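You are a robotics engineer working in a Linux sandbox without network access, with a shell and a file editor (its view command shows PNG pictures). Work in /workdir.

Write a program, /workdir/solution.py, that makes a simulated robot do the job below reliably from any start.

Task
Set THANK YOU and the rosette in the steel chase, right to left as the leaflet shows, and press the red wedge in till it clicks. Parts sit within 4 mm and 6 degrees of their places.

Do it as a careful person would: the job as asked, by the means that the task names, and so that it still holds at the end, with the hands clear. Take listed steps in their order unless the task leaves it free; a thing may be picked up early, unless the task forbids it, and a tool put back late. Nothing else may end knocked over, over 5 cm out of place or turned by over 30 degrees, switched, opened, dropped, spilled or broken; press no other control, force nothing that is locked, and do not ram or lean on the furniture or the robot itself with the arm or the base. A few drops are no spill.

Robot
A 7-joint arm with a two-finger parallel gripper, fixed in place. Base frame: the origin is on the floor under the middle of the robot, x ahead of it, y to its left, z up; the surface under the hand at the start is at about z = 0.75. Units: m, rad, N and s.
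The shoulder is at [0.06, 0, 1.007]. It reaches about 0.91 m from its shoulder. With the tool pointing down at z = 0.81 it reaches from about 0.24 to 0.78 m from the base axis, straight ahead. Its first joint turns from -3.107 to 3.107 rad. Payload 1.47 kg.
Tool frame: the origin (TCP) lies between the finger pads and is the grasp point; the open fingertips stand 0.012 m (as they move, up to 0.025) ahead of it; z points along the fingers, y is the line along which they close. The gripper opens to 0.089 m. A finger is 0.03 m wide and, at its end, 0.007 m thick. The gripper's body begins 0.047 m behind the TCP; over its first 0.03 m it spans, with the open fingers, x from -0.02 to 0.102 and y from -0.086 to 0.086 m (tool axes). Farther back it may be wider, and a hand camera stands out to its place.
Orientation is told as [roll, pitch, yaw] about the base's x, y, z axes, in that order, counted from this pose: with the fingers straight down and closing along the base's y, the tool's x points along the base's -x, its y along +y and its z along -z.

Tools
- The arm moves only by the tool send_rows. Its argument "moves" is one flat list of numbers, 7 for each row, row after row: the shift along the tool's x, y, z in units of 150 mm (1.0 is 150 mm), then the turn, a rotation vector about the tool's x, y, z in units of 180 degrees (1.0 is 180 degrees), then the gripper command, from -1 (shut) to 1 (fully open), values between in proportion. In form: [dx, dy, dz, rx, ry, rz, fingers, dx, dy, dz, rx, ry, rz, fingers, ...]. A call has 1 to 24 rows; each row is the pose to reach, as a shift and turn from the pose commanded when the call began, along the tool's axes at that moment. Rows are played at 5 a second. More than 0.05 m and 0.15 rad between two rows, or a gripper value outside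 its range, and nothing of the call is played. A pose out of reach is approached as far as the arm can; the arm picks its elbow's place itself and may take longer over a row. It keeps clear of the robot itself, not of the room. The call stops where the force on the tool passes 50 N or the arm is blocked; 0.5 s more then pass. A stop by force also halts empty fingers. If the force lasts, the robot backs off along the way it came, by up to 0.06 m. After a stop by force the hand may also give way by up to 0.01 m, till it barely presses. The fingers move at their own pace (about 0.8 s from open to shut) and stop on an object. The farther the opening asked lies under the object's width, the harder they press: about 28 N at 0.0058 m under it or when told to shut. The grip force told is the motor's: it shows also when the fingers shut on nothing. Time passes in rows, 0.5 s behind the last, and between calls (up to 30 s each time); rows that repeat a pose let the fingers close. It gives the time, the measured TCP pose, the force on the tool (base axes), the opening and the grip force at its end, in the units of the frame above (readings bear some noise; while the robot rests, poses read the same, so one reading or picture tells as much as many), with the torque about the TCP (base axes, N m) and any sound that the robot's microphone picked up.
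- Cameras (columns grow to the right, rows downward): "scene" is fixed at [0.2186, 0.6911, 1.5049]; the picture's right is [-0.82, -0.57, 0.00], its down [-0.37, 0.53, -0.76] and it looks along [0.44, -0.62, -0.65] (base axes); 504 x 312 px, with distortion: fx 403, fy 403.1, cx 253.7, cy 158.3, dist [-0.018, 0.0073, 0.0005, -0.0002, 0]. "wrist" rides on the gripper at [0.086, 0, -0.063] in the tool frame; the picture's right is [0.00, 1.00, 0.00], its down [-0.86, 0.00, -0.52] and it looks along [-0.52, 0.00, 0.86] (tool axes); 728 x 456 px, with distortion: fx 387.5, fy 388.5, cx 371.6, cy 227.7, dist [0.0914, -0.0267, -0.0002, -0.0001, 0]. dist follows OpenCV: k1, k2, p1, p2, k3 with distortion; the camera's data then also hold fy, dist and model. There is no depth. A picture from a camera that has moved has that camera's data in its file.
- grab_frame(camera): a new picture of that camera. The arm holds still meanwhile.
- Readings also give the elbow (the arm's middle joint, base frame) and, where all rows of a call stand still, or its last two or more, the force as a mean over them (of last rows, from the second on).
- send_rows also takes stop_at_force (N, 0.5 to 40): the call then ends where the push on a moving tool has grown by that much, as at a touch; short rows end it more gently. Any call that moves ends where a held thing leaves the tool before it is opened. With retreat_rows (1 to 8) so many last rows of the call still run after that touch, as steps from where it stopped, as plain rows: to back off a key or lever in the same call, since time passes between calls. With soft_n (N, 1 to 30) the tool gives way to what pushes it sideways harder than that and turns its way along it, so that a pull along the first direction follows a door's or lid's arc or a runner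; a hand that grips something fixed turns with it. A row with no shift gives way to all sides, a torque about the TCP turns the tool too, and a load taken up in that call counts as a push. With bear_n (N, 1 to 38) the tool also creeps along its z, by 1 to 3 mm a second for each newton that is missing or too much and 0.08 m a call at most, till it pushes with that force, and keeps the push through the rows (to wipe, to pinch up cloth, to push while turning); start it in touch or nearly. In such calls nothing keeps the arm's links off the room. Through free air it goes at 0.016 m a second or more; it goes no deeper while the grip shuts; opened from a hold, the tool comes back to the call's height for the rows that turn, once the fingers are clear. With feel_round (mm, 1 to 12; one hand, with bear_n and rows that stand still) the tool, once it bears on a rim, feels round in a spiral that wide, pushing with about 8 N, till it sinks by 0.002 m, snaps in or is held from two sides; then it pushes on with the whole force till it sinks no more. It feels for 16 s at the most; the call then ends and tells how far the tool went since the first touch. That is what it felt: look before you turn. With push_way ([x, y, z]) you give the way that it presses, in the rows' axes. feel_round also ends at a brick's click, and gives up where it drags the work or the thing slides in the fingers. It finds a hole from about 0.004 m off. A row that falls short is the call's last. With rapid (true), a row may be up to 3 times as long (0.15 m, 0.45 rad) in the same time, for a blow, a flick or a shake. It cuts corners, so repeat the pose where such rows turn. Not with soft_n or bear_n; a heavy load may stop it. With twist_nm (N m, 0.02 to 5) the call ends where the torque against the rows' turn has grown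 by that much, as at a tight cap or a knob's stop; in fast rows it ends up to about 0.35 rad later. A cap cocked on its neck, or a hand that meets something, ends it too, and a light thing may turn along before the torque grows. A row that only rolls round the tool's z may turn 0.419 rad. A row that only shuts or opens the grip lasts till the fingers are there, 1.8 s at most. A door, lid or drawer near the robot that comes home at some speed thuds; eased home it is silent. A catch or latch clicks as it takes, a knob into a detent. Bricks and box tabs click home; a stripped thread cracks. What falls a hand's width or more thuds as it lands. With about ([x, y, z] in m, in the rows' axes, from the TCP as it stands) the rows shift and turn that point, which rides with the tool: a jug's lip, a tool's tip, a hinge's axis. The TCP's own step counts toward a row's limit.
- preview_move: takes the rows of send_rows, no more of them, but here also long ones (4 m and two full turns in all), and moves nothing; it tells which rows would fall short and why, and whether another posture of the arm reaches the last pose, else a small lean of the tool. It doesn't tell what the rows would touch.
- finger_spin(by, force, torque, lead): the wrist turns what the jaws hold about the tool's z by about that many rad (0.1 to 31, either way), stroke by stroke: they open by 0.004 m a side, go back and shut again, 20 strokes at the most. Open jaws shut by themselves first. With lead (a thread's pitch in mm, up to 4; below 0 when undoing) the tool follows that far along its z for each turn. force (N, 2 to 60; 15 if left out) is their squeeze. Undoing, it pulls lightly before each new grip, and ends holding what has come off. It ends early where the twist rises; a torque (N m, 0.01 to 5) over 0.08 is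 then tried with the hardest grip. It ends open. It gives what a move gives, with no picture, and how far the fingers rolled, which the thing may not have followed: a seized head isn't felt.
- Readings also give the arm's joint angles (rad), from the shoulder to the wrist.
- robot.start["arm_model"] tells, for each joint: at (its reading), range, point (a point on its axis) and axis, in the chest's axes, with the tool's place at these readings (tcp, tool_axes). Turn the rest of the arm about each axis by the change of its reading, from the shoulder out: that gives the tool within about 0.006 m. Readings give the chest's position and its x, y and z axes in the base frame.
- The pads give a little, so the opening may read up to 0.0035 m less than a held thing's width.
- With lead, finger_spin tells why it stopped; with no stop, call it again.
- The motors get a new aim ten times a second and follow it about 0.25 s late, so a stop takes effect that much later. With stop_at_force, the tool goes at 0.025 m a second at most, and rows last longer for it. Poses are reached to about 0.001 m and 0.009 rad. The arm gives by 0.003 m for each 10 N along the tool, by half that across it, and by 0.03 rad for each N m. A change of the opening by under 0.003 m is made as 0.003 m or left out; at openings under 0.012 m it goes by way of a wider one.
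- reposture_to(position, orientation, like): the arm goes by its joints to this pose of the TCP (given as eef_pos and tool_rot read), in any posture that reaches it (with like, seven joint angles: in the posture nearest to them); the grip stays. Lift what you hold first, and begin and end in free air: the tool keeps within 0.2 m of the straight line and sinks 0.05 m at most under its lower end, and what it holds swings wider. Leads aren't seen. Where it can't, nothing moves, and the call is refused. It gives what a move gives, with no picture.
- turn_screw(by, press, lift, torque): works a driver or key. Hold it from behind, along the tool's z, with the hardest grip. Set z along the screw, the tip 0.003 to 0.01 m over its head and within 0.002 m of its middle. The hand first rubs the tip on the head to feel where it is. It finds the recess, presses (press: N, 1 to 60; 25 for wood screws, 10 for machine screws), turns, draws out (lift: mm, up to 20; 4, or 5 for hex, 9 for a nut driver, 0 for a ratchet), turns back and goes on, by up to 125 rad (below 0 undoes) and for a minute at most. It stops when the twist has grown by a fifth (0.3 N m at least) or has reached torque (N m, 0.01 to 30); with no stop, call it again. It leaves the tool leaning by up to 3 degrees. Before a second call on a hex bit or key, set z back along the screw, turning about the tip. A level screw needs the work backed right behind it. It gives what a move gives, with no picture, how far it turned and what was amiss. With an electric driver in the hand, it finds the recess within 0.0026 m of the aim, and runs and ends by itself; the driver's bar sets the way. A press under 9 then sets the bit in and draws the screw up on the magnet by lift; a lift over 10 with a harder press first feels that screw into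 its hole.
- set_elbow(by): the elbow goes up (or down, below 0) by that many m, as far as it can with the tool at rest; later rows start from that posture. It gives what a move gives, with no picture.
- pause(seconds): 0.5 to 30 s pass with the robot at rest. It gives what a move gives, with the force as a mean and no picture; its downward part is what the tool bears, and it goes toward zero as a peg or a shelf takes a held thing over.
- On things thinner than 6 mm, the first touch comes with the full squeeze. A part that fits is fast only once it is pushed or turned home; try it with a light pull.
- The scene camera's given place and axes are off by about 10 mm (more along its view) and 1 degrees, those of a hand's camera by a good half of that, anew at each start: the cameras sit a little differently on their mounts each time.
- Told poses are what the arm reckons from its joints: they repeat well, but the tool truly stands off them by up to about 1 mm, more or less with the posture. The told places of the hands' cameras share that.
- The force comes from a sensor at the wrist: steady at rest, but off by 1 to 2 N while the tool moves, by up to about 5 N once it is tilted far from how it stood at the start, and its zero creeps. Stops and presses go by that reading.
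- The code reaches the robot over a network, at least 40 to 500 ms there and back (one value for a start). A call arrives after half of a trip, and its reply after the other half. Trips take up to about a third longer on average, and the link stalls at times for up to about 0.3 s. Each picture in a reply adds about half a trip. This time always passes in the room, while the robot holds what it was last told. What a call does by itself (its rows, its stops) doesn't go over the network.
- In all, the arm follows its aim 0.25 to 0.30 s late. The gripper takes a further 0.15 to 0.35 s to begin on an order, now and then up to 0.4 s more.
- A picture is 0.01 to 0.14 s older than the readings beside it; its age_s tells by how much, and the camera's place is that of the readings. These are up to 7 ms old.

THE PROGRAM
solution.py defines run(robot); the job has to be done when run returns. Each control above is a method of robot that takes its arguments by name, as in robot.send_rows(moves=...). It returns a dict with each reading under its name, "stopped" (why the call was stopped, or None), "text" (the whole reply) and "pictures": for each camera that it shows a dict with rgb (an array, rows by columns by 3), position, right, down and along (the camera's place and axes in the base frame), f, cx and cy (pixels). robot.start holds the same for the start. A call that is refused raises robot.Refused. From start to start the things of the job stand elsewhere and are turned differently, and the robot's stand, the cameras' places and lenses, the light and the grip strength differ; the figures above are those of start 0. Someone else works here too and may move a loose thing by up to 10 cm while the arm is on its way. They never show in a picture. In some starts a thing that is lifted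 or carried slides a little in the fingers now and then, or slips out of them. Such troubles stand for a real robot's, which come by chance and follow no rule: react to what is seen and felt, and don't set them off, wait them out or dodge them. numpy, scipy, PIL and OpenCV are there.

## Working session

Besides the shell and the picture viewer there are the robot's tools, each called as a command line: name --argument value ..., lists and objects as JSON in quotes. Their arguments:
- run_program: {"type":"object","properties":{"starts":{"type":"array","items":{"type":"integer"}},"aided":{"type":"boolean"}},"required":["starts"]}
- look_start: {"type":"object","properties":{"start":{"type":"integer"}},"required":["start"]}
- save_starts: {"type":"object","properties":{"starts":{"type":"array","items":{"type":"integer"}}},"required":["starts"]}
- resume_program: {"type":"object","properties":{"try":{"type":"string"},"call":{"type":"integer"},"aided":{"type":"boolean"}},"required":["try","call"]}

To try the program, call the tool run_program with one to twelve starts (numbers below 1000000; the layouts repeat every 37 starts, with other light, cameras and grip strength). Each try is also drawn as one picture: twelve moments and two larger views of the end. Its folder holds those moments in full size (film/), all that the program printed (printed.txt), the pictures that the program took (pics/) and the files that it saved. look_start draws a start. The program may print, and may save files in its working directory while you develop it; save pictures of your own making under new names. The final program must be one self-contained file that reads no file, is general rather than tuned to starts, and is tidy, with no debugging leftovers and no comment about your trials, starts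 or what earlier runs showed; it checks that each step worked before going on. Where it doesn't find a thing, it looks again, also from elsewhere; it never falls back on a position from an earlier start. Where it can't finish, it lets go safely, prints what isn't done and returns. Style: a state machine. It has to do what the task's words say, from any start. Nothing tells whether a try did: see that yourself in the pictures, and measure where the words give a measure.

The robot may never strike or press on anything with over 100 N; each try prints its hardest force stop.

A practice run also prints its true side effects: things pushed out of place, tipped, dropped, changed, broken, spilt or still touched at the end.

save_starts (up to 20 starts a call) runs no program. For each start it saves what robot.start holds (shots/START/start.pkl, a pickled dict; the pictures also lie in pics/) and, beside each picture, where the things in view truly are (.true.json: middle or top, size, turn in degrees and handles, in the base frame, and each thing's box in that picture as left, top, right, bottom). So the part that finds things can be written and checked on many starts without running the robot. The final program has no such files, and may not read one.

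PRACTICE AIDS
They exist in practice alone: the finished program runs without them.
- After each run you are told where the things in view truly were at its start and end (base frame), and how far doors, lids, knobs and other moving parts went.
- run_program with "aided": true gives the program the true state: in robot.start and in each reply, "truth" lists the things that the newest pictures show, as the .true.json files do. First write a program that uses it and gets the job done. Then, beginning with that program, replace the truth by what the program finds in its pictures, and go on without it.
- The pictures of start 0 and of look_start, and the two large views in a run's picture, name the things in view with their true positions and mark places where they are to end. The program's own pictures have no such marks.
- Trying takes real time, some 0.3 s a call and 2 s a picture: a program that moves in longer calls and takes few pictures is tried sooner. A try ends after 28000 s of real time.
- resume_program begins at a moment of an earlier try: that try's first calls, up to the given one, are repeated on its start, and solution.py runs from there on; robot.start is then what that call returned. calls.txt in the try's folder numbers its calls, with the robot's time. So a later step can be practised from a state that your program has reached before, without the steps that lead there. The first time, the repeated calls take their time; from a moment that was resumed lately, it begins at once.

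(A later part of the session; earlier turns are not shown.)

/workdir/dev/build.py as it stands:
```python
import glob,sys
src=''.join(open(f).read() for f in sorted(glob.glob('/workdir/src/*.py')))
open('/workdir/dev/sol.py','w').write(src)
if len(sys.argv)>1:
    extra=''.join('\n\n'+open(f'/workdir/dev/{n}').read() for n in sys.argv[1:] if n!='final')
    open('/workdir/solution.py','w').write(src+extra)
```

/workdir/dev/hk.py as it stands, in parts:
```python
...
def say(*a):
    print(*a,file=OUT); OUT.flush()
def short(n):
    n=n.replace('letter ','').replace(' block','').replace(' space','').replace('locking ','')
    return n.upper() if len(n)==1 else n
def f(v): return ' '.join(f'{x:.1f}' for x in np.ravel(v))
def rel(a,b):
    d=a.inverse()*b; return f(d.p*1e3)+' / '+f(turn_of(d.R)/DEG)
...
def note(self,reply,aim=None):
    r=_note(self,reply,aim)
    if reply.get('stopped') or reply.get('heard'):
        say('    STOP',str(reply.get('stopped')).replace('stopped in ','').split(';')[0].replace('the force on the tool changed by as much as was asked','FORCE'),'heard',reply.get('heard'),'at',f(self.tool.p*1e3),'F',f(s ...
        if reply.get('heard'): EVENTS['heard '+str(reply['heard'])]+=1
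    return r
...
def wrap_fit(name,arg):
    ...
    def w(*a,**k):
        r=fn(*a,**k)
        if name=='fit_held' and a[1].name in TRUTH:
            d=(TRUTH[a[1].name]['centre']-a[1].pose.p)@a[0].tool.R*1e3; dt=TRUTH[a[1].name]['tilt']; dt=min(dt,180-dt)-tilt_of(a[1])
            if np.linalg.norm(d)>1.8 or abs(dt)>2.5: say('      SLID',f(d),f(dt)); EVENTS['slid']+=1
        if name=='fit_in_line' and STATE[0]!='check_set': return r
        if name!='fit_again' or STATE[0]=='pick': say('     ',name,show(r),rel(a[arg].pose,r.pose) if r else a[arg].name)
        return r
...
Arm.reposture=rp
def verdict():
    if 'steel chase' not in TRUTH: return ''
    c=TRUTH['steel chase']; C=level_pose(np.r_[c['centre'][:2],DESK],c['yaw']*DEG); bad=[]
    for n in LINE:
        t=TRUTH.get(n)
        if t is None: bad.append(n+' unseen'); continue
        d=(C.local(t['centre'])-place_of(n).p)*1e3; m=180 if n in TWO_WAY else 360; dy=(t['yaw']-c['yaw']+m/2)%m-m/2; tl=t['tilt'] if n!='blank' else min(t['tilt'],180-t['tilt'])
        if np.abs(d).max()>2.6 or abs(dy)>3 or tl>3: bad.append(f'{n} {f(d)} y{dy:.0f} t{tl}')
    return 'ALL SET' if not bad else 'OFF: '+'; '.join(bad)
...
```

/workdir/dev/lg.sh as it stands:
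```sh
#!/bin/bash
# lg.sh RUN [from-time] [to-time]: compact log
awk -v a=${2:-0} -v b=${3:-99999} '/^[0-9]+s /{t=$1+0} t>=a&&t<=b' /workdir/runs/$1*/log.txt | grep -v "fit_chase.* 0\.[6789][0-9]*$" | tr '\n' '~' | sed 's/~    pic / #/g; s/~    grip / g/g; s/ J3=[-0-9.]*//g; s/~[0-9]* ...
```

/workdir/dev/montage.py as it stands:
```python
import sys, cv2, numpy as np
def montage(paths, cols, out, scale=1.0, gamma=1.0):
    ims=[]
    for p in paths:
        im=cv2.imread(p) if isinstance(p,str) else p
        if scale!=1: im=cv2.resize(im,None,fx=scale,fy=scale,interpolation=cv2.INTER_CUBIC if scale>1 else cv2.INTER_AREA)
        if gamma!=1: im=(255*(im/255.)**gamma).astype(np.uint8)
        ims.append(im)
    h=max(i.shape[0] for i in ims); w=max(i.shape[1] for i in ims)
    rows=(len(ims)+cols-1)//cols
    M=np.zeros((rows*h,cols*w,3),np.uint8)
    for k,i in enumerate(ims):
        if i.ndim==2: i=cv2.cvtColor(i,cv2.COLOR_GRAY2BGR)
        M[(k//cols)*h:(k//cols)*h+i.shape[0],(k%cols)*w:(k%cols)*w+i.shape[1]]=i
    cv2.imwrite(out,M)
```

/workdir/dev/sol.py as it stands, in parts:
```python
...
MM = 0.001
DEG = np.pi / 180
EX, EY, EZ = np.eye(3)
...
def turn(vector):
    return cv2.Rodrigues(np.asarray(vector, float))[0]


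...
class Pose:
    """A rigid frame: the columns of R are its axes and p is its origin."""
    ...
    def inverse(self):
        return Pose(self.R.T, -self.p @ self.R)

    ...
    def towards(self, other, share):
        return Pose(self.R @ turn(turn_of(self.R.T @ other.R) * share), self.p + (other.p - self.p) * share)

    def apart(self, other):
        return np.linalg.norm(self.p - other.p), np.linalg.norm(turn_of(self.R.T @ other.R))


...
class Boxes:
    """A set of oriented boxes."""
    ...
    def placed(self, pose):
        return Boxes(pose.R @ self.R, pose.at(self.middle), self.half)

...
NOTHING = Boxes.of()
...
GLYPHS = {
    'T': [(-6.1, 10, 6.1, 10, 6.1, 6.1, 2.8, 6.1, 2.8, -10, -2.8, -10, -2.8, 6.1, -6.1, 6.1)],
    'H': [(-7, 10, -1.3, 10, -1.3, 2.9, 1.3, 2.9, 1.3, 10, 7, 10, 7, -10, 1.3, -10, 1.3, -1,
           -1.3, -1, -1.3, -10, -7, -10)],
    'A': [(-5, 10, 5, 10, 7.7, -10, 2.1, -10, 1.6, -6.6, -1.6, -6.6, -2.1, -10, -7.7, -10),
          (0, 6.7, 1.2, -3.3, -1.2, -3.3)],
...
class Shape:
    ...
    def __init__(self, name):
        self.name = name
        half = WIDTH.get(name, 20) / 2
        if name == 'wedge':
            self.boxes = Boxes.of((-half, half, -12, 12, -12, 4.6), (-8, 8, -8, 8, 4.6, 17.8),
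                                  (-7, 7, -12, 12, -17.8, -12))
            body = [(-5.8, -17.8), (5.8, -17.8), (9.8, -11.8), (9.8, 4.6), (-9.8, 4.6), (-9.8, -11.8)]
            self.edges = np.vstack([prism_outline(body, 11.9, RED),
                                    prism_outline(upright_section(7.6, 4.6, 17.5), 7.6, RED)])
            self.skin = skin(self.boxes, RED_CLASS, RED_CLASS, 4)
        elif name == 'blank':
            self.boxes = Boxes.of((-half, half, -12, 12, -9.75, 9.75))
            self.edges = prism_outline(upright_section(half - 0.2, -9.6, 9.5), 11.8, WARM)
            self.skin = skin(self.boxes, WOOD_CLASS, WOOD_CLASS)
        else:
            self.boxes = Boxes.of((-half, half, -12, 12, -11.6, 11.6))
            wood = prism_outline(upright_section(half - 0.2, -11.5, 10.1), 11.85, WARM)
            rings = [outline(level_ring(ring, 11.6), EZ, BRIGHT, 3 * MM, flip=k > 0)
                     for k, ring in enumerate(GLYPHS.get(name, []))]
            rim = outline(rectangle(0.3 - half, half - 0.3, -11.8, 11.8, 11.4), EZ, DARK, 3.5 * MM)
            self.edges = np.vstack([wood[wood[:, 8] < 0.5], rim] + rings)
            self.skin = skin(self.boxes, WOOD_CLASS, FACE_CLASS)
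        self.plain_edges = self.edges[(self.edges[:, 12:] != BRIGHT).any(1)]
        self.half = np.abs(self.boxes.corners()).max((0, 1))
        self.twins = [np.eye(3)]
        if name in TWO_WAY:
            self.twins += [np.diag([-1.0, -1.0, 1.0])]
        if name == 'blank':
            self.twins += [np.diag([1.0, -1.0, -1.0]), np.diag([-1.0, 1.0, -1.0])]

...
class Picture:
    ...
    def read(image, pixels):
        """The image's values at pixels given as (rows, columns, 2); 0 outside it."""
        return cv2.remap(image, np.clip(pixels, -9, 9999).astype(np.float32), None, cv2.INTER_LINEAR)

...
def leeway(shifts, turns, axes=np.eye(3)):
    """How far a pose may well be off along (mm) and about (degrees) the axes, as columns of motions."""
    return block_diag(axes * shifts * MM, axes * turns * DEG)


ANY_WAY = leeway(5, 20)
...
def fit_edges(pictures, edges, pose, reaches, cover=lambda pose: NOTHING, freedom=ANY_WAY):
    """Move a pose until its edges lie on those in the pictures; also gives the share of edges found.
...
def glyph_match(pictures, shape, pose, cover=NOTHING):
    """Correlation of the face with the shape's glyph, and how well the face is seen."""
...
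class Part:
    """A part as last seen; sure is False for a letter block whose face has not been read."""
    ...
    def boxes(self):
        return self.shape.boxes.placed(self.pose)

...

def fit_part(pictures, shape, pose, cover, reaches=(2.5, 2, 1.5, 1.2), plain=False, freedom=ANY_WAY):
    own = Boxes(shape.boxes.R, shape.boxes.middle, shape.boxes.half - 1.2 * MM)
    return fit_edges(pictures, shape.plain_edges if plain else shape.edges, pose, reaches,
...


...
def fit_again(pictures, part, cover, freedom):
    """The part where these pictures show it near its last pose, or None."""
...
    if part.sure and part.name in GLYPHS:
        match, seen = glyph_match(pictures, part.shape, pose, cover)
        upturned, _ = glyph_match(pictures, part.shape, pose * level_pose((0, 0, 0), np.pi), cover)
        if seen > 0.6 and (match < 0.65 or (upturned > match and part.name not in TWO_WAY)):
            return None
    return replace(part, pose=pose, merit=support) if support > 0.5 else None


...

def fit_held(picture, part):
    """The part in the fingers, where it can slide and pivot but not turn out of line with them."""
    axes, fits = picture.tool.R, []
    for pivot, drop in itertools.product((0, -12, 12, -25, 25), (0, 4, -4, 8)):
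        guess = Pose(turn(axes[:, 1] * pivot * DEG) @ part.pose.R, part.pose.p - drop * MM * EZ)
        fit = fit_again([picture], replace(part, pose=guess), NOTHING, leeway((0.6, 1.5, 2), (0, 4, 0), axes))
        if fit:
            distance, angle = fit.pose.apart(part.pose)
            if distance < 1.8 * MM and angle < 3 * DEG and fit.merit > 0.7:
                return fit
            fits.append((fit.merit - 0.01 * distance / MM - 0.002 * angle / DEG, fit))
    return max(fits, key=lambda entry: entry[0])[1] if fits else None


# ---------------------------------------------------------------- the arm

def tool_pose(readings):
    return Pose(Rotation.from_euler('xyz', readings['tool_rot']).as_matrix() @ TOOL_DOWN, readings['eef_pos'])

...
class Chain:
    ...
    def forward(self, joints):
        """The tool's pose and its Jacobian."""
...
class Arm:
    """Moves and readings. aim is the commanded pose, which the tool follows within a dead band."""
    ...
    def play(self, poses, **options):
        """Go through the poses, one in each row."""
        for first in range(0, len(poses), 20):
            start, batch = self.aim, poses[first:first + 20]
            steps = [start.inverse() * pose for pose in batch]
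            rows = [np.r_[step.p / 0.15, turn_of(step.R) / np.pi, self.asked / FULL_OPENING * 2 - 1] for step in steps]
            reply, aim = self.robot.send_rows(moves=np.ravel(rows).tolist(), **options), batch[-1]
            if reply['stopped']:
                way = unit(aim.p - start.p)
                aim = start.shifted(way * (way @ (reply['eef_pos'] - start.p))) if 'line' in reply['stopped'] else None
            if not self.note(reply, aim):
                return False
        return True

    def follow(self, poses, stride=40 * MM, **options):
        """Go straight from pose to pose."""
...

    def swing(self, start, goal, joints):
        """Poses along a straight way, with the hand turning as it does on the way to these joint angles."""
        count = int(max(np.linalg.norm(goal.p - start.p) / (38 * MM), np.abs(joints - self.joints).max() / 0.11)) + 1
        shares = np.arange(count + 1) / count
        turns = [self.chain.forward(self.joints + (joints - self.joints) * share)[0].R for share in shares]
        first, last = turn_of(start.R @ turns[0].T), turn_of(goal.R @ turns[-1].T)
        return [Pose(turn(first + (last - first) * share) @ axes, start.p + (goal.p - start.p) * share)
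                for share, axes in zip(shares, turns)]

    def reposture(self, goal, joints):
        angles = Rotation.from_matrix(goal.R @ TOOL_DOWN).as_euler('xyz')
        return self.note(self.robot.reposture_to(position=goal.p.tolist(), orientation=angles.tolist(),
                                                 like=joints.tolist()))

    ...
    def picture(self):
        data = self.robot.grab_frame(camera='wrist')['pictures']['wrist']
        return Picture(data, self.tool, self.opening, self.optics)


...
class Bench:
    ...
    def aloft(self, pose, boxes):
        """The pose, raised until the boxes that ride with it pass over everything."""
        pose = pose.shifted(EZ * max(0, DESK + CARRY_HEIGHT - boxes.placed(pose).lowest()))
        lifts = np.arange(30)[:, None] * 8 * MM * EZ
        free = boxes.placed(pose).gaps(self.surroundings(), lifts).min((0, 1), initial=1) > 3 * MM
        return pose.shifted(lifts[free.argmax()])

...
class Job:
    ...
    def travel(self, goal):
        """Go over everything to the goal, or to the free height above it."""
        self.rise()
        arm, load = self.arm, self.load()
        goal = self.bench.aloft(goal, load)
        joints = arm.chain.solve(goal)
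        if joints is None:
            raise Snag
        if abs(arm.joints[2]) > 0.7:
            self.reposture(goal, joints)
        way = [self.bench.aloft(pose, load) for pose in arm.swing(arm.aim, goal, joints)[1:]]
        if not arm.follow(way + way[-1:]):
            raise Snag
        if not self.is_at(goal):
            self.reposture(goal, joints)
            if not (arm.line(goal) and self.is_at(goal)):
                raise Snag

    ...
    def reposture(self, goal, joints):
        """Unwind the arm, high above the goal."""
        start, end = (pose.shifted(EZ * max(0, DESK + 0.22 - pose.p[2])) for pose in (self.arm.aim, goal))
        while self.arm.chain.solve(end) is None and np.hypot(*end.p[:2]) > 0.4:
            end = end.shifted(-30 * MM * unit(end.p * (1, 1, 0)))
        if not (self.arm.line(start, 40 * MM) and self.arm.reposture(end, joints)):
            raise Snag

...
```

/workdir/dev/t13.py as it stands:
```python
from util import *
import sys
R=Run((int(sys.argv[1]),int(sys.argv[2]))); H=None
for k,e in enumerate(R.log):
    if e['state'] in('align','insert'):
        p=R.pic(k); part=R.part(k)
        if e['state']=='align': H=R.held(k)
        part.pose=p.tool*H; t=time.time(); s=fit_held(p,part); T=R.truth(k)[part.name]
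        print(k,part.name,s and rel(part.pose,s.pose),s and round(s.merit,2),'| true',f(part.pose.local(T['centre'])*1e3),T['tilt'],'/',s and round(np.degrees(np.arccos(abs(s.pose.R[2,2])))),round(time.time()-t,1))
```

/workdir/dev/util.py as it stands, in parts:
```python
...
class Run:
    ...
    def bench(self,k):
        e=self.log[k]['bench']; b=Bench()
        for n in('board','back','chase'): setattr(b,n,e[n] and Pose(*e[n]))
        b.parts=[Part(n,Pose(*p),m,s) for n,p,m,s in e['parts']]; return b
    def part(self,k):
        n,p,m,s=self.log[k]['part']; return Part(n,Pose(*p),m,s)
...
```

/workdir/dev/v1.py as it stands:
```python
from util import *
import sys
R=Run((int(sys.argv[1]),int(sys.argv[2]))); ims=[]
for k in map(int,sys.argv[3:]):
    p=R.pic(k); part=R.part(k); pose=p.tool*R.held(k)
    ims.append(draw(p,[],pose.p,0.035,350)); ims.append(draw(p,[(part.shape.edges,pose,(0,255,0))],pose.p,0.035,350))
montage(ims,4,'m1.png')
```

```bash
cd /workdir; dev/lg.sh 017_start24 200 420; echo ======; dev/lg.sh 017_start11 40 240 | grep -v "^ [A-Za-z]* m1.[12]"
```

```text
211s choose N
 move N? m1.17 @792.6 -97.3 762.0 t76 y157 [true N d1.2 t74 y1] to 430.0 -225.0 760.0 up 1.0 0.0 -0.0 cost 7.6 w 24/33 pitch 7>-8 tip -9.0 0.0 -6.0
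211s pick N #32
 fit_again N? m0.52 @792.6 -97.8 762.0 t76 y155 [true N d1.4 t74 y1] -0.1 0.6 0.0 / -1.6 -0.2 -0.4 g0.0 -> 24.4
224s park N g32.4 -> 31.9
235s study N #33 #34 #35
 N m1.21 @431.9 -225.5 759.4 t90 y15 [true N d1.2 t90 y47]
 move N m1.21 @431.9 -225.5 759.4 t90 y15 [true N d1.2 t90 y47] to 430.0 -225.0 761.6 up 0.0 0.0 1.0 cost 10.6 w 24/33 pitch -22>68 tip 4.5 0.0 -2.0
248s pick N #36
 fit_again N m0.84 @431.8 -225.5 759.4 t90 y16 [true N d1.1 t90 y47] -0.0 0.1 -0.1 / -0.6 -0.0 0.0 g0.0 -> 24.1
264s park N g32.1 -> 31.9
 move N m0.00 @430.0 -225.0 761.6 t0 y47 [true N d2.1 t90 y47] sets cost 2.6 w 24/33 pitch 0>0 tip 7.5 0.0 1.0
276s pick N #37
 fit_again N m0.76 @429.9 -224.8 761.6 t0 y49 [true N d0.5 t0 y48] 0.1 0.2 0.0 / 0.0 0.0 1.2 g0.0 -> 24.1
286s align N #38
 fit_held N m0.82 @489.8 -53.2 816.5 t0 y73 [true N d1.2 t0 y73] 0.0 -0.0 -0.3 / -0.0 0.2 0.0
290s insert N #39
 fit_held N m0.87 @490.0 -53.6 779.3 t0 y74 [true N d1.2 t0 y73] 0.0 -0.2 -0.0 / -0.0 -0.1 -0.0 g32.1 -> 31.9
301s check_set N g50.0 -> 50.1 #40
 fit_in_line N m0.73 @488.2 -59.2 765.5 t0 y74 [true N d1.0 t0 y73] 0.2 0.1 -0.1 / 0.1 0.2 0.2
 move K m1.23 @743.8 -49.6 769.2 t1 y-90 [true K d1.2 t0 y-90] sets cost 2.6 w 24/33 pitch 0>-0 tip 7.5 0.0 1.0
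302s pick K #41
 fit_again K m0.89 @743.3 -49.4 769.2 t1 y-90 [true K d1.0 t0 y-90] -0.2 -0.5 -0.0 / 0.0 -0.0 -0.2 g0.0 -> 24.1
312s align K #42
 fit_held K m0.78 @495.6 -34.1 816.1 t0 y-107 [true K d1.4 t1 y-107] 0.0 0.1 0.1 / -0.0 0.3 -0.0
317s insert K #43
 fit_held K m0.83 @495.8 -33.7 779.3 t0 y-107 [true K d1.1 t1 y-107] 0.0 0.0 0.4 / 0.0 -0.2 -0.0 g32.1 -> 31.9
328s check_set K g50.0 -> 50.1 #44
 fit_in_line K m0.73 @494.1 -39.7 765.5 t0 y-107 [true K d1.4 t0 y-107] -0.4 0.2 -0.1 / -0.3 -0.0 -0.1
329s study blank #45 #46 #47
 blank m1.10 @648.3 -38.7 767.0 t1 y-17 [true blank d1.1 t0 y164]
 move blank m1.10 @648.3 -38.7 767.0 t1 y-17 [true blank d1.1 t0 y164] sets cost 5.0 w 24/33 pitch -1>0 tip 10.5 0.0 0.0
342s pick blank #48
 fit_again blank m0.89 @648.4 -38.9 767.0 t1 y-16 [true blank d1.1 t0 y164] 0.2 0.1 -0.0 / -0.0 0.0 -1.4 g0.0 -> 24.1
356s align blank #49
 fit_held blank m0.53 @500.2 -18.3 814.8 t0 y73 [true blank d1.4 t1 y-106] 0.0 -0.0 -0.1 / -0.0 0.3 -0.0
361s insert blank #50
 fit_held None blank
364s put_aside blank
366s park blank g32.1 -> 31.9
 move blank m0.00 @430.0 175.0 759.8 t0 y97 [true blank d207.4 t1 y-106] sets cost 5.0 w 24/33 pitch 0>0 tip 10.5 0.0 0.0
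375s pick blank #51
 fit_again blank m0.98 @430.3 176.0 759.8 t0 y97 [true blank d1.1 t0 y-83] 1.0 0.5 0.0 / 0.0 -0.0 0.0 g0.0 -> 24.1
383s align blank #52
 fit_held blank m0.53 @500.4 -18.7 814.6 t0 y74 [true blank d1.4 t1 y-106] 0.0 0.0 0.3 / 0.0 0.0 0.0
388s insert blank #53
 fit_held None blank
390s put_aside blank
392s park blank g32.1 -> 31.9
 move blank m0.00 @430.0 175.0 759.8 t0 y97 [true blank d207.9 t1 y-106] sets cost 5.0 w 24/33 pitch -0>0 tip 10.5 0.0 0.0
401s pick blank #54
 fit_again blank m0.98 @430.5 174.7 759.8 t0 y97 [true blank d1.8 t0 y-83] -0.3 0.5 0.0 / 0.0 0.0 -0.3 g0.0 -> 24.1
410s align blank #55
 SLID -1.9 0.0 -0.2 -0.3
 fit_held None blank
414s put_aside blank
414s park blank g32.1 -> 31.9
======
41s choose 
41s study T #9 #10 #11
 move T m1.23 @674.5 -95.5 764.6 t21 y-154 [true T d0.8 t22 y-154] sets cost 3.1 w 24/33 pitch -0>0 tip 0.0 0.0 1.0
72s pick T #12
 fit_again T m0.81 @674.4 -94.9 764.6 t21 y-154 [true T d1.3 t22 y-154] -0.3 -0.5 -0.2 / 0.0 0.1 -0.3 g0.0 -> 24.0
87s align T #13
 SLID 0.2 0.4 -1.8 0.7
 fit_held T m0.87 @439.0 -55.0 816.6 t1 y-104 [true T d1.8 t1 y-105] -0.1 0.6 0.3 / 0.0 0.6 -0.0
93s insert T #14
 fit_held T m0.88 @438.3 -55.3 778.9 t0 y-104 [true T d1.4 t0 y-105] -0.1 0.1 -0.0 / 0.0 0.4 -0.0 g32.0 -> 32.0
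104s check_set T g50.0 -> 49.9 #15
 fit_in_line T m0.86 @436.4 -61.1 765.6 t0 y-104 [true T d0.6 t0 y-104] -0.0 -0.3 -0.0 / -0.1 0.0 -0.3
 move H m1.22 @690.6 70.0 769.2 t0 y95 [true H d1.0 t0 y95] sets cost 2.6 w 24/33 pitch 0>-0 tip 7.5 0.0 1.0
105s pick H #16
 fit_again H m0.81 @690.9 70.3 769.2 t0 y95 [true H d1.2 t0 y95] 0.3 -0.3 0.0 / 0.0 -0.0 -0.3 g0.0 -> 24.0
115s align H #17
 fit_held H m0.74 @443.4 -36.6 816.2 t0 y-104 [true H d1.0 t1 y-104] -0.0 0.8 -0.3 / 0.0 -0.4 -0.0
124s insert H #18
 fit_held H m0.80 @442.1 -36.5 778.7 t0 y-104 [true H d1.7 t0 y-104] -0.0 0.1 -0.4 / -0.0 -0.1 0.0 g32.0 -> 32.0
137s check_set H g50.0 -> 49.9 #19
 fit_in_line H m0.81 @441.0 -42.1 765.4 t1 y-104 [true H d1.1 t0 y-104] -0.3 -0.2 -0.2 / -0.3 -0.4 -0.0
138s study A #20
 EXC Refused row 1 steps farther than a row can; nothing moved [('follow', 1098), ('play', 1083), ('call', 67), ('_answer', 53)]
144s recover A
144s survey A #21 #22 #23 #24 #25 #26 #27 #28 #29
 T m0.77 @437.1 -60.3 765.4 t0 y-104 [true T d1.4 t0 y-104]
 H m0.77 @441.4 -41.9 765.5 t0 y-104 [true H d1.5 t0 y-104]
 wedge m0.92 @582.6 -92.2 763.2 t100 y-80 [true wedge d1.3 t101 y-83]
 blank m0.94 @693.7 200.4 756.6 t81 y72 [true blank d1.1 t89 y-98]
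 chase 461.3 38.0 750.0 -103.9 [0.46, 0.038, 0.757] -104.0 back 114.0 -0.0 0.0
 cpu 14
183s study A #30 #31
 EXC Refused row 1 steps farther than a row can; nothing moved [('follow', 1098), ('play', 1083), ('call', 67), ('_answer', 53)]
207s recover A
207s survey A #32 #33 #34 #35 #36 #37 #38 #39 #40
 T m0.76 @436.9 -60.2 765.1 t0 y-104 [true T d1.5 t0 y-104]
 H m0.75 @441.2 -41.9 765.0 t1 y-104 [true H d1.6 t0 y-104]
 wedge m0.94 @582.5 -92.7 762.8 t102 y91 [true wedge d1.3 t101 y-83]
 blank m1.04 @693.7 200.4 756.1 t88 y-62 [true blank d1.0 t89 y-98]
 chase 461.3 38.3 750.0 -104.0 [0.46, 0.038, 0.757] -104.0 back 112.0 -0.0 0.0
 cpu 14
```

```bash
cd /workdir; grep -h -B3 -A2 "SLID\|put_aside" runs/017_start0/log.txt | grep -v "pic\|grip" | cut -c1-140 | head -70
```

```text
83s align T J3=0.1
      SLID -1.6 -0.3 -0.8 0.7
      fit_held T m0.88 @459.9 -32.0 817.8 t0 y-111 [true T d1.8 t1 y-111] -0.2 -0.4 1.6 / 0.0 -0.1 0.0
      fit_chase 0.0 -0.2 0.0 / 0.0 0.0 0.0 0.87
94s insert T J3=-0.3
      SLID -0.6 -1.5 1.5 0.7
      fit_held T m0.89 @459.6 -32.1 779.0 t0 y-111 [true T d1.7 t1 y-111] 0.0 0.2 -0.5 / 0.0 0.1 -0.0
      fit_chase -0.0 -0.2 0.0 / 0.0 0.0 0.0 0.89
--
290s insert blank J3=0.6
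      fit_held None blank
293s put_aside blank J3=0.5
295s park blank J3=0.6
--
      fit_chase -0.0 0.2 0.0 / 0.0 0.0 -0.0 0.92
329s insert blank J3=0.0
      SLID 0.9 0.5 -0.7 11.6
      fit_held None blank
332s put_aside blank J3=-0.1
334s park blank J3=-0.0
--
      fit_chase 0.0 0.1 0.0 / 0.0 0.0 0.0 0.91
357s insert blank J3=-0.0
      SLID 0.1 0.3 0.1 11.7
      fit_held None blank
360s put_aside blank J3=-0.0
362s park blank J3=-0.0
--
      fit_chase 0.0 -0.2 0.0 / 0.0 0.0 -0.0 0.91
385s insert blank J3=-0.0
      SLID -0.4 -0.2 -0.5 11.9
      fit_held None blank
388s put_aside blank J3=-0.1
390s park blank J3=-0.1
--
650s align rosette J3=0.1
      SLID -1.7 -0.4 -0.8 -0.2
      fit_held rosette m0.77 @524.2 133.7 817.4 t0 y-111 [true rosette d1.6 t0 y-111] -0.2 0.1 1.2 / -0.0 -0.1 0.0
      fit_chase 0.0 0.2 0.0 / 0.0 0.0 -0.0 0.93
--
      fit_chase 0.0 -0.0 0.0 / 0.0 0.0 -0.0 0.92
746s insert wedge J3=0.6
      SLID 0.2 -0.3 -2.0 0.7
      fit_held wedge m0.60 @531.1 150.3 798.0 t0 y-111 [true wedge d2.0 t1 y-111] -0.0 0.3 0.0 / 0.0 -0.1 -0.0
      fit_chase 0.0 0.2 0.0 / 0.0 0.0 -0.0 0.94
--
      rosette m0.75 @522.7 127.7 765.5 t2 y-111 [true rosette d0.7 t0 y-111]
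      wedge m0.63 @531.2 150.3 771.7 t1 y-111 [true wedge d0.8 t0 y-111]
782s finish wedge J3=0.8
```

```bash
cd /workdir; dev/lg.sh 017_start0 280 440 | grep "blank #\|fit_held"; cd dev; python3 v1.py 17 24 49 50; cp m1.png a.png; python3 v1.py 17 0 $(grep -A1 "align blank\|insert blank" ../runs/017_start0/log.txt | grep pic | awk '{print $2}' | head -4 | tail -2); python3 -c "
from montage import *
montage(['a.png','m1.png'],1,'m1.png')"
```

```text
284s align blank #33
 fit_held blank m0.51 @495.0 57.5 815.3 t0 y-111 [true blank d0.8 t1 y69] -0.0 0.0 0.1 / 0.0 0.0 -0.0
290s insert blank #34
 fit_held None blank
319s align blank #36
 fit_held blank m0.72 @494.5 58.5 814.1 t12 y69 [true blank d0.7 t1 y-112] 0.1 -0.1 0.7 / 0.0 12.1 -0.0
329s insert blank #37
 fit_held None blank
343s pick blank #38
352s align blank #39
 fit_held blank m0.51 @494.8 57.8 815.7 t12 y69 [true blank d0.8 t1 y-111] -0.0 0.0 -0.2 / -0.0 12.0 -0.0
357s insert blank #40
 fit_held None blank
371s pick blank #41
380s align blank #42
 fit_held blank m0.60 @494.3 57.0 814.3 t12 y69 [true blank d0.8 t0 y-111] 0.0 0.0 -0.0 / 0.0 12.0 -0.0
385s insert blank #43
 fit_held None blank
399s pick blank #44
408s align blank #45
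 fit_held blank m0.64 @494.6 57.6 814.7 t0 y69 [true blank d0.6 t1 y-111] -0.0 0.0 -0.0 / 0.0 -0.0 0.0
412s insert blank #46
 fit_held blank m0.76 @495.3 58.0 776.7 t0 y69 [true blank d0.8 t1 y-111] 0.0 0.0 0.3 / -0.0 0.2 0.0 g32.0 -> 32.1
```

View /workdir/dev/m1.png

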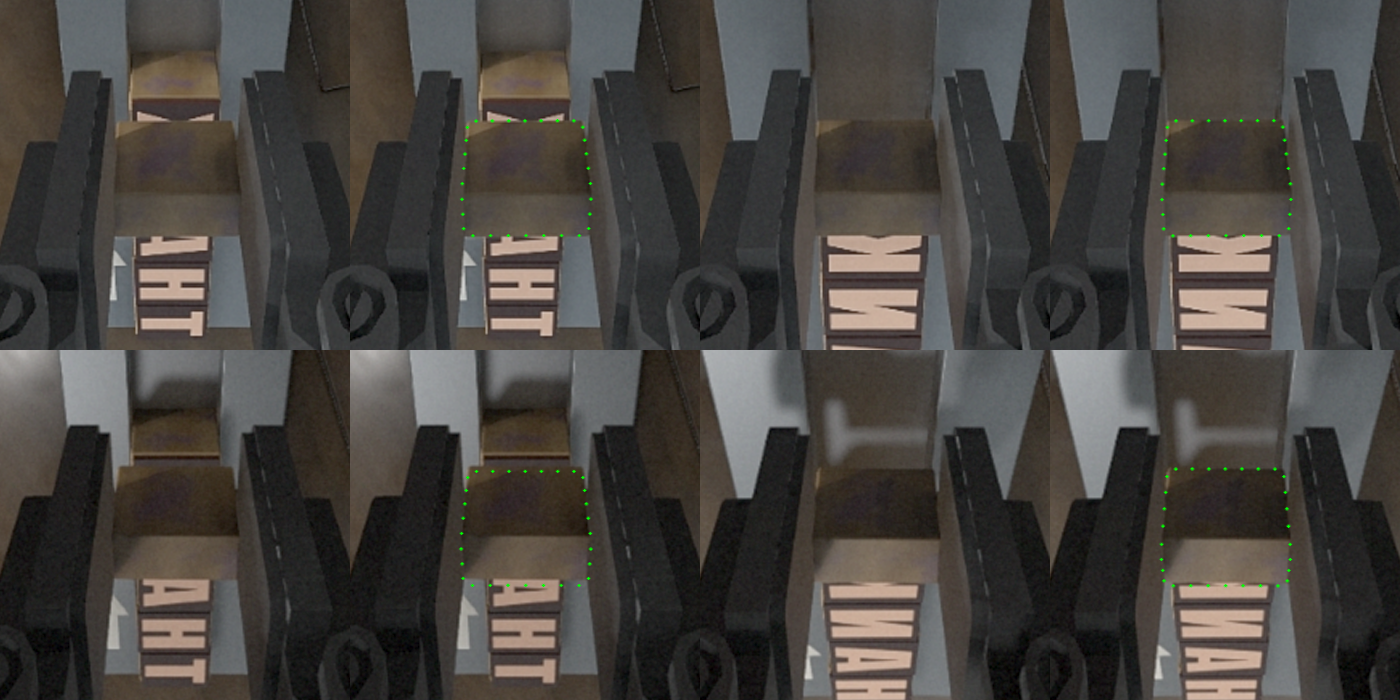

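```bash
cd /workdir; cat > dev/ed.py <<'E'
def sub(path,a,b):
    path='/workdir/'+path; s=open(path).read()
    assert s.count(a)==1,(path,a,s.count(a))
    open(path,'w').write(s.replace(a,b))
def cut(path,start,end,new):
    path='/workdir/'+path; s=open(path).read()
    assert s.count(start)==1,(path,start,s.count(start))
    i=s.index(start); j=s.index(end,i+len(start)) if end else len(s)
    open(path,'w').write(s[:i]+new+s[j:])
A,B,C,D,E,F,G,H=['src/'+n+'.py' for n in('a_head','b_things','c_vision','d_find','e_arm','f_plan','g_job')]+['dev/hk.py']
E
cd dev; python3 - <<'X'
from ed import *
cut(D,'def fit_held(',None,'''def fit_held(picture, part):
    """The part in the fingers, where it can slide and pivot; None if its face is not the one expected."""
    axes, shape, fits = picture.tool.R, part.shape, []
    for pivot, drop in itertools.product((0, -12, 12, -25, 25), (0, 4, -4, 8)):
        guess = Pose(turn(axes[:, 1] * pivot * DEG) @ part.pose.R, part.pose.p - drop * MM * EZ)
        pose, merit = fit_part([picture], shape, guess, NOTHING, (3, 2, 1.5, 1.2), shape.held_edges,
                               leeway((0.6, 1.5, 2), (0, 4, 0), axes))
        if part.name in GLYPHS:
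            merit += glyph_match([picture], shape, pose)[0] - 0.85
        distance, angle = pose.apart(part.pose)
        if distance < 1.8 * MM and angle < 3 * DEG:
            merit += 0.15
        fits.append(Part(part.name, pose, merit - 0.01 * distance / MM - 0.003 * angle / DEG))
        if fits[0].merit > 0.8:
            break
    best = max(fits, key=lambda fit: fit.merit)
    return best if best.merit > 0.4 else None
''')
cut(C,'def fit_part(',None,'''def fit_part(pictures, shape, pose, cover, reaches=(2.5, 2, 1.5, 1.2), edges=None, freedom=ANY_WAY):
    own = Boxes(shape.boxes.R, shape.boxes.middle, shape.boxes.half - 1.2 * MM)
    return fit_edges(pictures, shape.edges if edges is None else edges, pose, reaches,
                     lambda now: cover + own.placed(now), freedom)
''')
sub(D,'''    pose, support = fit_part(pictures, part.shape, part.pose, cover, (4, 3, 2, 1.5, 1.2), not part.sure, freedom)
''','''    edges = part.shape.edges if part.sure else part.shape.plain_edges
    pose, support = fit_part(pictures, part.shape, part.pose, cover, (4, 3, 2, 1.5, 1.2), edges, freedom)
''')
sub(B,'''        self.half = np.abs''','''        self.held_edges = self.edges.copy()
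        if name not in GLYPHS:
            self.held_edges[np.abs(np.cross(self.edges[:, 6:9], self.edges[:, 3:6])[:, 1]) > 0.9, 9:] = 0
        self.half = np.abs''')
cut(E,'    def swing(','    def reposture(','''    def swing(self, goal, joints):
        """Poses on the way to the goal along which the joints turn evenly to the given angles."""
        start, change = self.aim, joints - self.joints
        count = int(max(np.linalg.norm(goal.p - start.p) / (36 * MM), np.abs(change).max() / 0.11)) + 1
        shares = np.arange(count + 1) / count
        poses = [self.chain.forward(self.joints + change * share)[0] for share in shares]
        first, last = poses[0].inverse() * start, poses[-1].inverse() * goal
        return [pose * first.towards(last, share) for pose, share in zip(poses[1:], shares[1:])]

    def raise_elbow(self):
        return self.note(self.robot.set_elbow(by=0.15), self.aim)

''')
sub(E,'''            if not self.note(reply, aim):
                return False
''','''            if not self.note(reply, aim) or self.aim is self.tool:
                return False
''')
sub(E,'''        """Go through the poses, one in each row."""''','''        """Go through the poses, one in each row; False if the tool was stopped or fell short."""''')
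sub(G,'''        if abs(arm.joints[2]) > 0.7:
            self.reposture(goal, joints)
        way = [self.bench.aloft(pose, load) for pose in arm.swing(arm.aim, goal, joints)[1:]]
        if not arm.follow(way + way[-1:]):
            raise Snag
''','''        if abs(arm.joints[2]) > 0.45:
            arm.raise_elbow()
        if abs(arm.joints[2]) > 0.9:
            self.reposture(goal, joints)
        way = [self.bench.aloft(pose, load) for pose in arm.swing(goal, joints)]
        arm.follow(way + way[-1:])
        if arm.reply['stopped']:
            raise Snag
''')
sub(H,'''    if reply.get('stopped') or reply.get('heard'):''','''    if aim and self.aim is self.tool and not reply.get('stopped'): say('    SHORT',rel(aim,self.tool),self.joints,[l for l in reply['text'].split('\\n') if not l.startswith(('time_s','eef','tool_','contact','torque','grip_','joint','elbow','chest'))]); EVENTS['short']+=1
    if reply.get('stopped') or reply.get('heard'):''')
sub(H,'def verdict():','''_re=Arm.raise_elbow
def re_(self):
    j,t,p=self.joints,self.reply['time_s'],self.tool; r=_re(self); say('    ELBOW',f(j[2]),'->',f(self.joints[2]),f(self.reply['time_s']-t),'s',rel(p,self.tool)); EVENTS['elbow']+=1; return r
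Arm.raise_elbow=re_
def verdict():''')
sub(H,'np.linalg.norm(d)>1.8','np.linalg.norm(d)>2.6')
X
python3 build.py; for r in "17 0" "17 24" "17 2" "16 1"; do python3 t13.py $r | grep "blank\|wedge\|None" | head -9; done; cd ..; dev/lg.sh 017_start2/ ; grep -B4 -A3 "EXC\|put_aside" runs/017_start2/log.txt | grep -v "pic \|grip" | cut -c1-150
```

```text
33 blank 0.0 0.0 0.1 / -0.0 0.2 -0.0 1.1 | true -0.4 0.1 -0.6 1 / 0 0.1
34 blank -0.0 -0.0 0.2 / -0.0 0.1 0.0 1.02 | true -0.5 -0.2 -0.3 1 / 0 0.0
36 blank 0.1 -0.1 1.2 / -0.0 0.4 -0.0 1.05 | true 0.7 0.2 0.8 1 / 1 0.0
37 blank 0.1 0.0 1.1 / 0.0 0.2 0.0 0.98 | true 0.9 0.5 0.0 12 / 12 0.0
39 blank -0.1 0.0 -0.5 / -0.0 0.1 0.0 1.12 | true -0.6 0.5 -0.5 1 / 0 0.0
40 blank -0.1 0.0 -0.9 / -0.0 0.1 -0.0 1.04 | true 0.1 0.3 -0.1 12 / 12 0.0
42 blank -0.0 0.0 -0.3 / 0.0 0.3 0.0 1.13 | true 0.3 0.6 0.3 0 / 0 0.0
43 blank -0.0 0.0 -0.4 / -0.0 1.1 0.0 1.09 | true -0.4 -0.2 -0.6 12 / 11 0.0
45 blank -0.0 0.0 -0.0 / -0.0 0.0 0.0 1.06 | true 0.5 0.2 -0.3 1 / 0 0.0
49 blank -0.0 0.0 -0.2 / -0.0 1.5 0.0 1.03 | true -0.7 0.0 -1.3 1 / 2 0.1
50 blank -0.0 0.0 -0.1 / -0.0 1.1 0.0 1.08 | true -0.1 0.3 -0.8 1 / 1 0.0
52 blank 0.0 0.0 0.3 / 0.0 0.5 -0.0 1.07 | true -1.3 -0.1 -0.1 1 / 1 0.0
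53 blank 0.0 0.0 0.3 / -0.0 0.1 -0.0 0.98 | true -1.5 0.4 0.7 1 / 0 0.0
55 blank -0.0 -0.0 -0.0 / 0.0 0.0 -0.0 1.09 | true -1.9 0.0 -0.2 0 / 0 0.0
57 blank -0.1 0.0 -0.4 / 0.0 0.0 0.0 1.09 | true -1.4 -0.6 -0.9 1 / 0 0.0
59 blank 0.0 0.0 0.6 / -0.0 0.6 -0.0 1.03 | true -1.2 0.0 0.2 0 / 1 0.0
60 blank 0.1 0.0 0.7 / -0.0 0.4 -0.0 1.09 | true -0.9 -0.0 0.4 12 / 12 0.0
62 blank 0.0 -0.0 0.3 / 0.0 0.8 0.0 1.05 | true -1.1 -0.0 0.4 0 / 1 0.0
10 T None None | true -0.6 0.8 -0.3 0 / None 0.4
11 T None None | true -0.2 0.6 -0.1 1 / None 0.3
18 A None None | true -1.3 0.4 0.7 1 / None 0.4
19 A None None | true -1.0 -0.1 -0.2 1 / None 0.3
44 blank -0.1 0.1 0.3 / -0.0 -0.8 0.0 0.94 | true -0.6 -0.7 -1.0 0 / 1 0.0
45 blank 0.0 0.0 -0.4 / -0.0 -0.7 -0.0 1.09 | true -0.2 -0.4 -1.4 0 / 1 0.0
47 blank -0.0 -0.5 -0.2 / -0.0 0.8 0.0 1.0 | true 0.4 0.8 -0.2 1 / 1 0.0
48 blank 0.0 -0.2 -0.2 / -0.0 0.5 0.0 1.05 | true -0.2 0.2 -1.0 1 / 0 0.0
50 blank 0.0 -0.1 0.3 / 0.0 0.4 -0.0 1.05 | true -0.5 0.7 -0.2 1 / 1 0.0
69 blank -0.1 -0.1 -0.6 / -0.0 -1.3 0.0 1.11 | true -0.2 0.1 -0.4 1 / 1 0.0
70 blank -0.0 0.1 -0.4 / -0.0 -1.1 0.0 1.06 | true 0.0 0.5 -0.3 3 / 2 0.0
84 O None None | true -0.2 0.0 -0.0 1 / None 0.3
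85 O None None | true 0.1 -0.1 0.1 1 / None 0.3
92 rosette None None | true 0.1 0.1 0.1 1 / None 0.5
93 rosette None None | true -0.5 -0.3 0.3 6 / None 0.4
94 rosette None None | true -0.5 -0.4 0.5 8 / None 0.4
96 rosette None None | true -0.0 -0.3 0.6 9 / None 0.4
97 rosette None None | true -0.0 0.4 0.5 9 / None 0.4
      fit_again N m0.90 @742.3 -102.0 769.3 t0 y-90 [true N d1.0 t0 y-90] 0.4 0.0 -0.0 / 0.0 -0.0 0.2
171s align N J3=-0.2
    STOP row 2: the held thing left the tool heard None at 742.1 -109.2 840.3 F 0.1 0.1 -0.2 w 0.0
  EXC Snag  [('align', 1670), ('travel', 1438), ('rise', 1434)]
172s recover N J3=-0.2
172s study N J3=-0.2
--
      fit_again K m0.91 @741.8 -49.5 769.4 t0 y-90 [true K d1.4 t0 y-90] -0.0 -0.4 -0.0 / -0.0 -0.0 0.4
234s align K J3=0.2
    STOP row 10: the held thing left the tool heard None at 536.0 0.8 840.4 F -0.4 0.1 0.3 w 0.0
  EXC Snag  [('align', 1670), ('travel', 1448)]
238s recover K J3=0.3
238s study K J3=0.3
--
331s insert blank J3=0.4
      fit_held blank m0.66 @493.4 18.9 778.1 t12 y-99 [true blank d1.1 t0 y81] 0.0 0.2 -0.8 / -0.0 -11.8 -0.0
      fit_chase 0.0 0.5 0.0 / 0.0 0.0 0.1 0.96
334s put_aside blank J3=0.4
336s park blank J3=0.4
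345s choose blank J3=0.2
--
369s insert blank J3=0.3
      fit_held blank m0.51 @494.0 18.3 777.4 t12 y81 [true blank d1.2 t1 y-99] -0.0 -0.3 -0.2 / 0.0 11.9 0.0
      fit_chase -0.0 0.1 0.0 / 0.0 0.0 0.1 0.94
372s put_aside blank J3=0.4
373s park blank J3=0.4
382s choose blank J3=0.1
--
      fit_chase 0.0 -0.1 0.0 / 0.0 0.0 -0.1 0.9
396s insert blank J3=0.3
      fit_held None blank
399s put_aside blank J3=0.3
400s park blank J3=0.3
409s choose blank J3=0.1
--
      U m0.73 @502.6 70.4 765.5 t0 y-98 [true U d0.8 t0 y-98]
      rosette m0.76 @506.1 93.8 765.4 t2 y-99 [true rosette d1.3 t0 y81]
      wedge m0.65 @509.1 116.7 771.7 t1 y-98 [true wedge d1.2 t0 y-99]
714s finish wedge J3=1.1
t=716 pics=90 cpu=44 {'survey': 1, 'reposture': 3, 'pick': 17, 'align': 16, 'insert': 14, 'check_set': 11, 'exc': 2, 'recover': 2, 'study': 6, 'put_asawk: fatal: cannot open file `/workdir/runs/017_start2/*/log.txt' for reading: No such file or directory
```

```bash
cd /workdir/dev; python3 - <<'X'
from ed import *
sub(D,'''        if part.name in GLYPHS:
            merit += glyph_match([picture], shape, pose)[0] - 0.85
        distance''','''        distance''')
sub(D,'''; None if its face is not the one expected."""''','''; None if it does not show there."""''')
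sub(D,'return best if best.merit > 0.4 else None','return best if best.merit > 0.5 else None')
X
python3 build.py hk.py; for r in "17 0" "17 24" "17 2" "16 1"; do python3 t13.py $r ; done | awk '{d=sqrt($3*$3+$4*$4+$5*$5); if ($3=="None" || d>1.3 || $8>2 || $8<-2 || $10<0.8) print}'
```

```text
10 T -0.2 -0.3 1.6 / 0.0 -0.1 0.0 1.02 | true -1.6 0.3 0.8 1 / 0 0.1
74 rosette -0.3 -0.1 1.3 / -0.0 0.3 0.0 0.97 | true -1.1 -0.0 0.8 0 / 0 0.0
10 T 0.2 0.3 -2.4 / 0.0 -0.2 -0.0 0.85 | true 0.6 -0.4 -1.8 1 / 0 0.1
11 T 0.3 0.5 -2.5 / 0.0 -0.4 -0.0 0.85 | true 0.3 -0.2 -1.8 1 / 0 0.0
19 A -0.2 -0.7 1.2 / -0.0 -0.4 -0.0 0.99 | true -1.0 -0.1 -0.2 1 / 0 0.0
68 U -0.2 0.0 1.8 / 0.0 -0.5 -0.0 0.84 | true -0.9 0.0 1.0 1 / 1 0.0
69 U -0.2 -0.1 1.8 / 0.0 -0.4 0.0 0.84 | true -1.7 0.5 0.5 1 / 0 0.0
```

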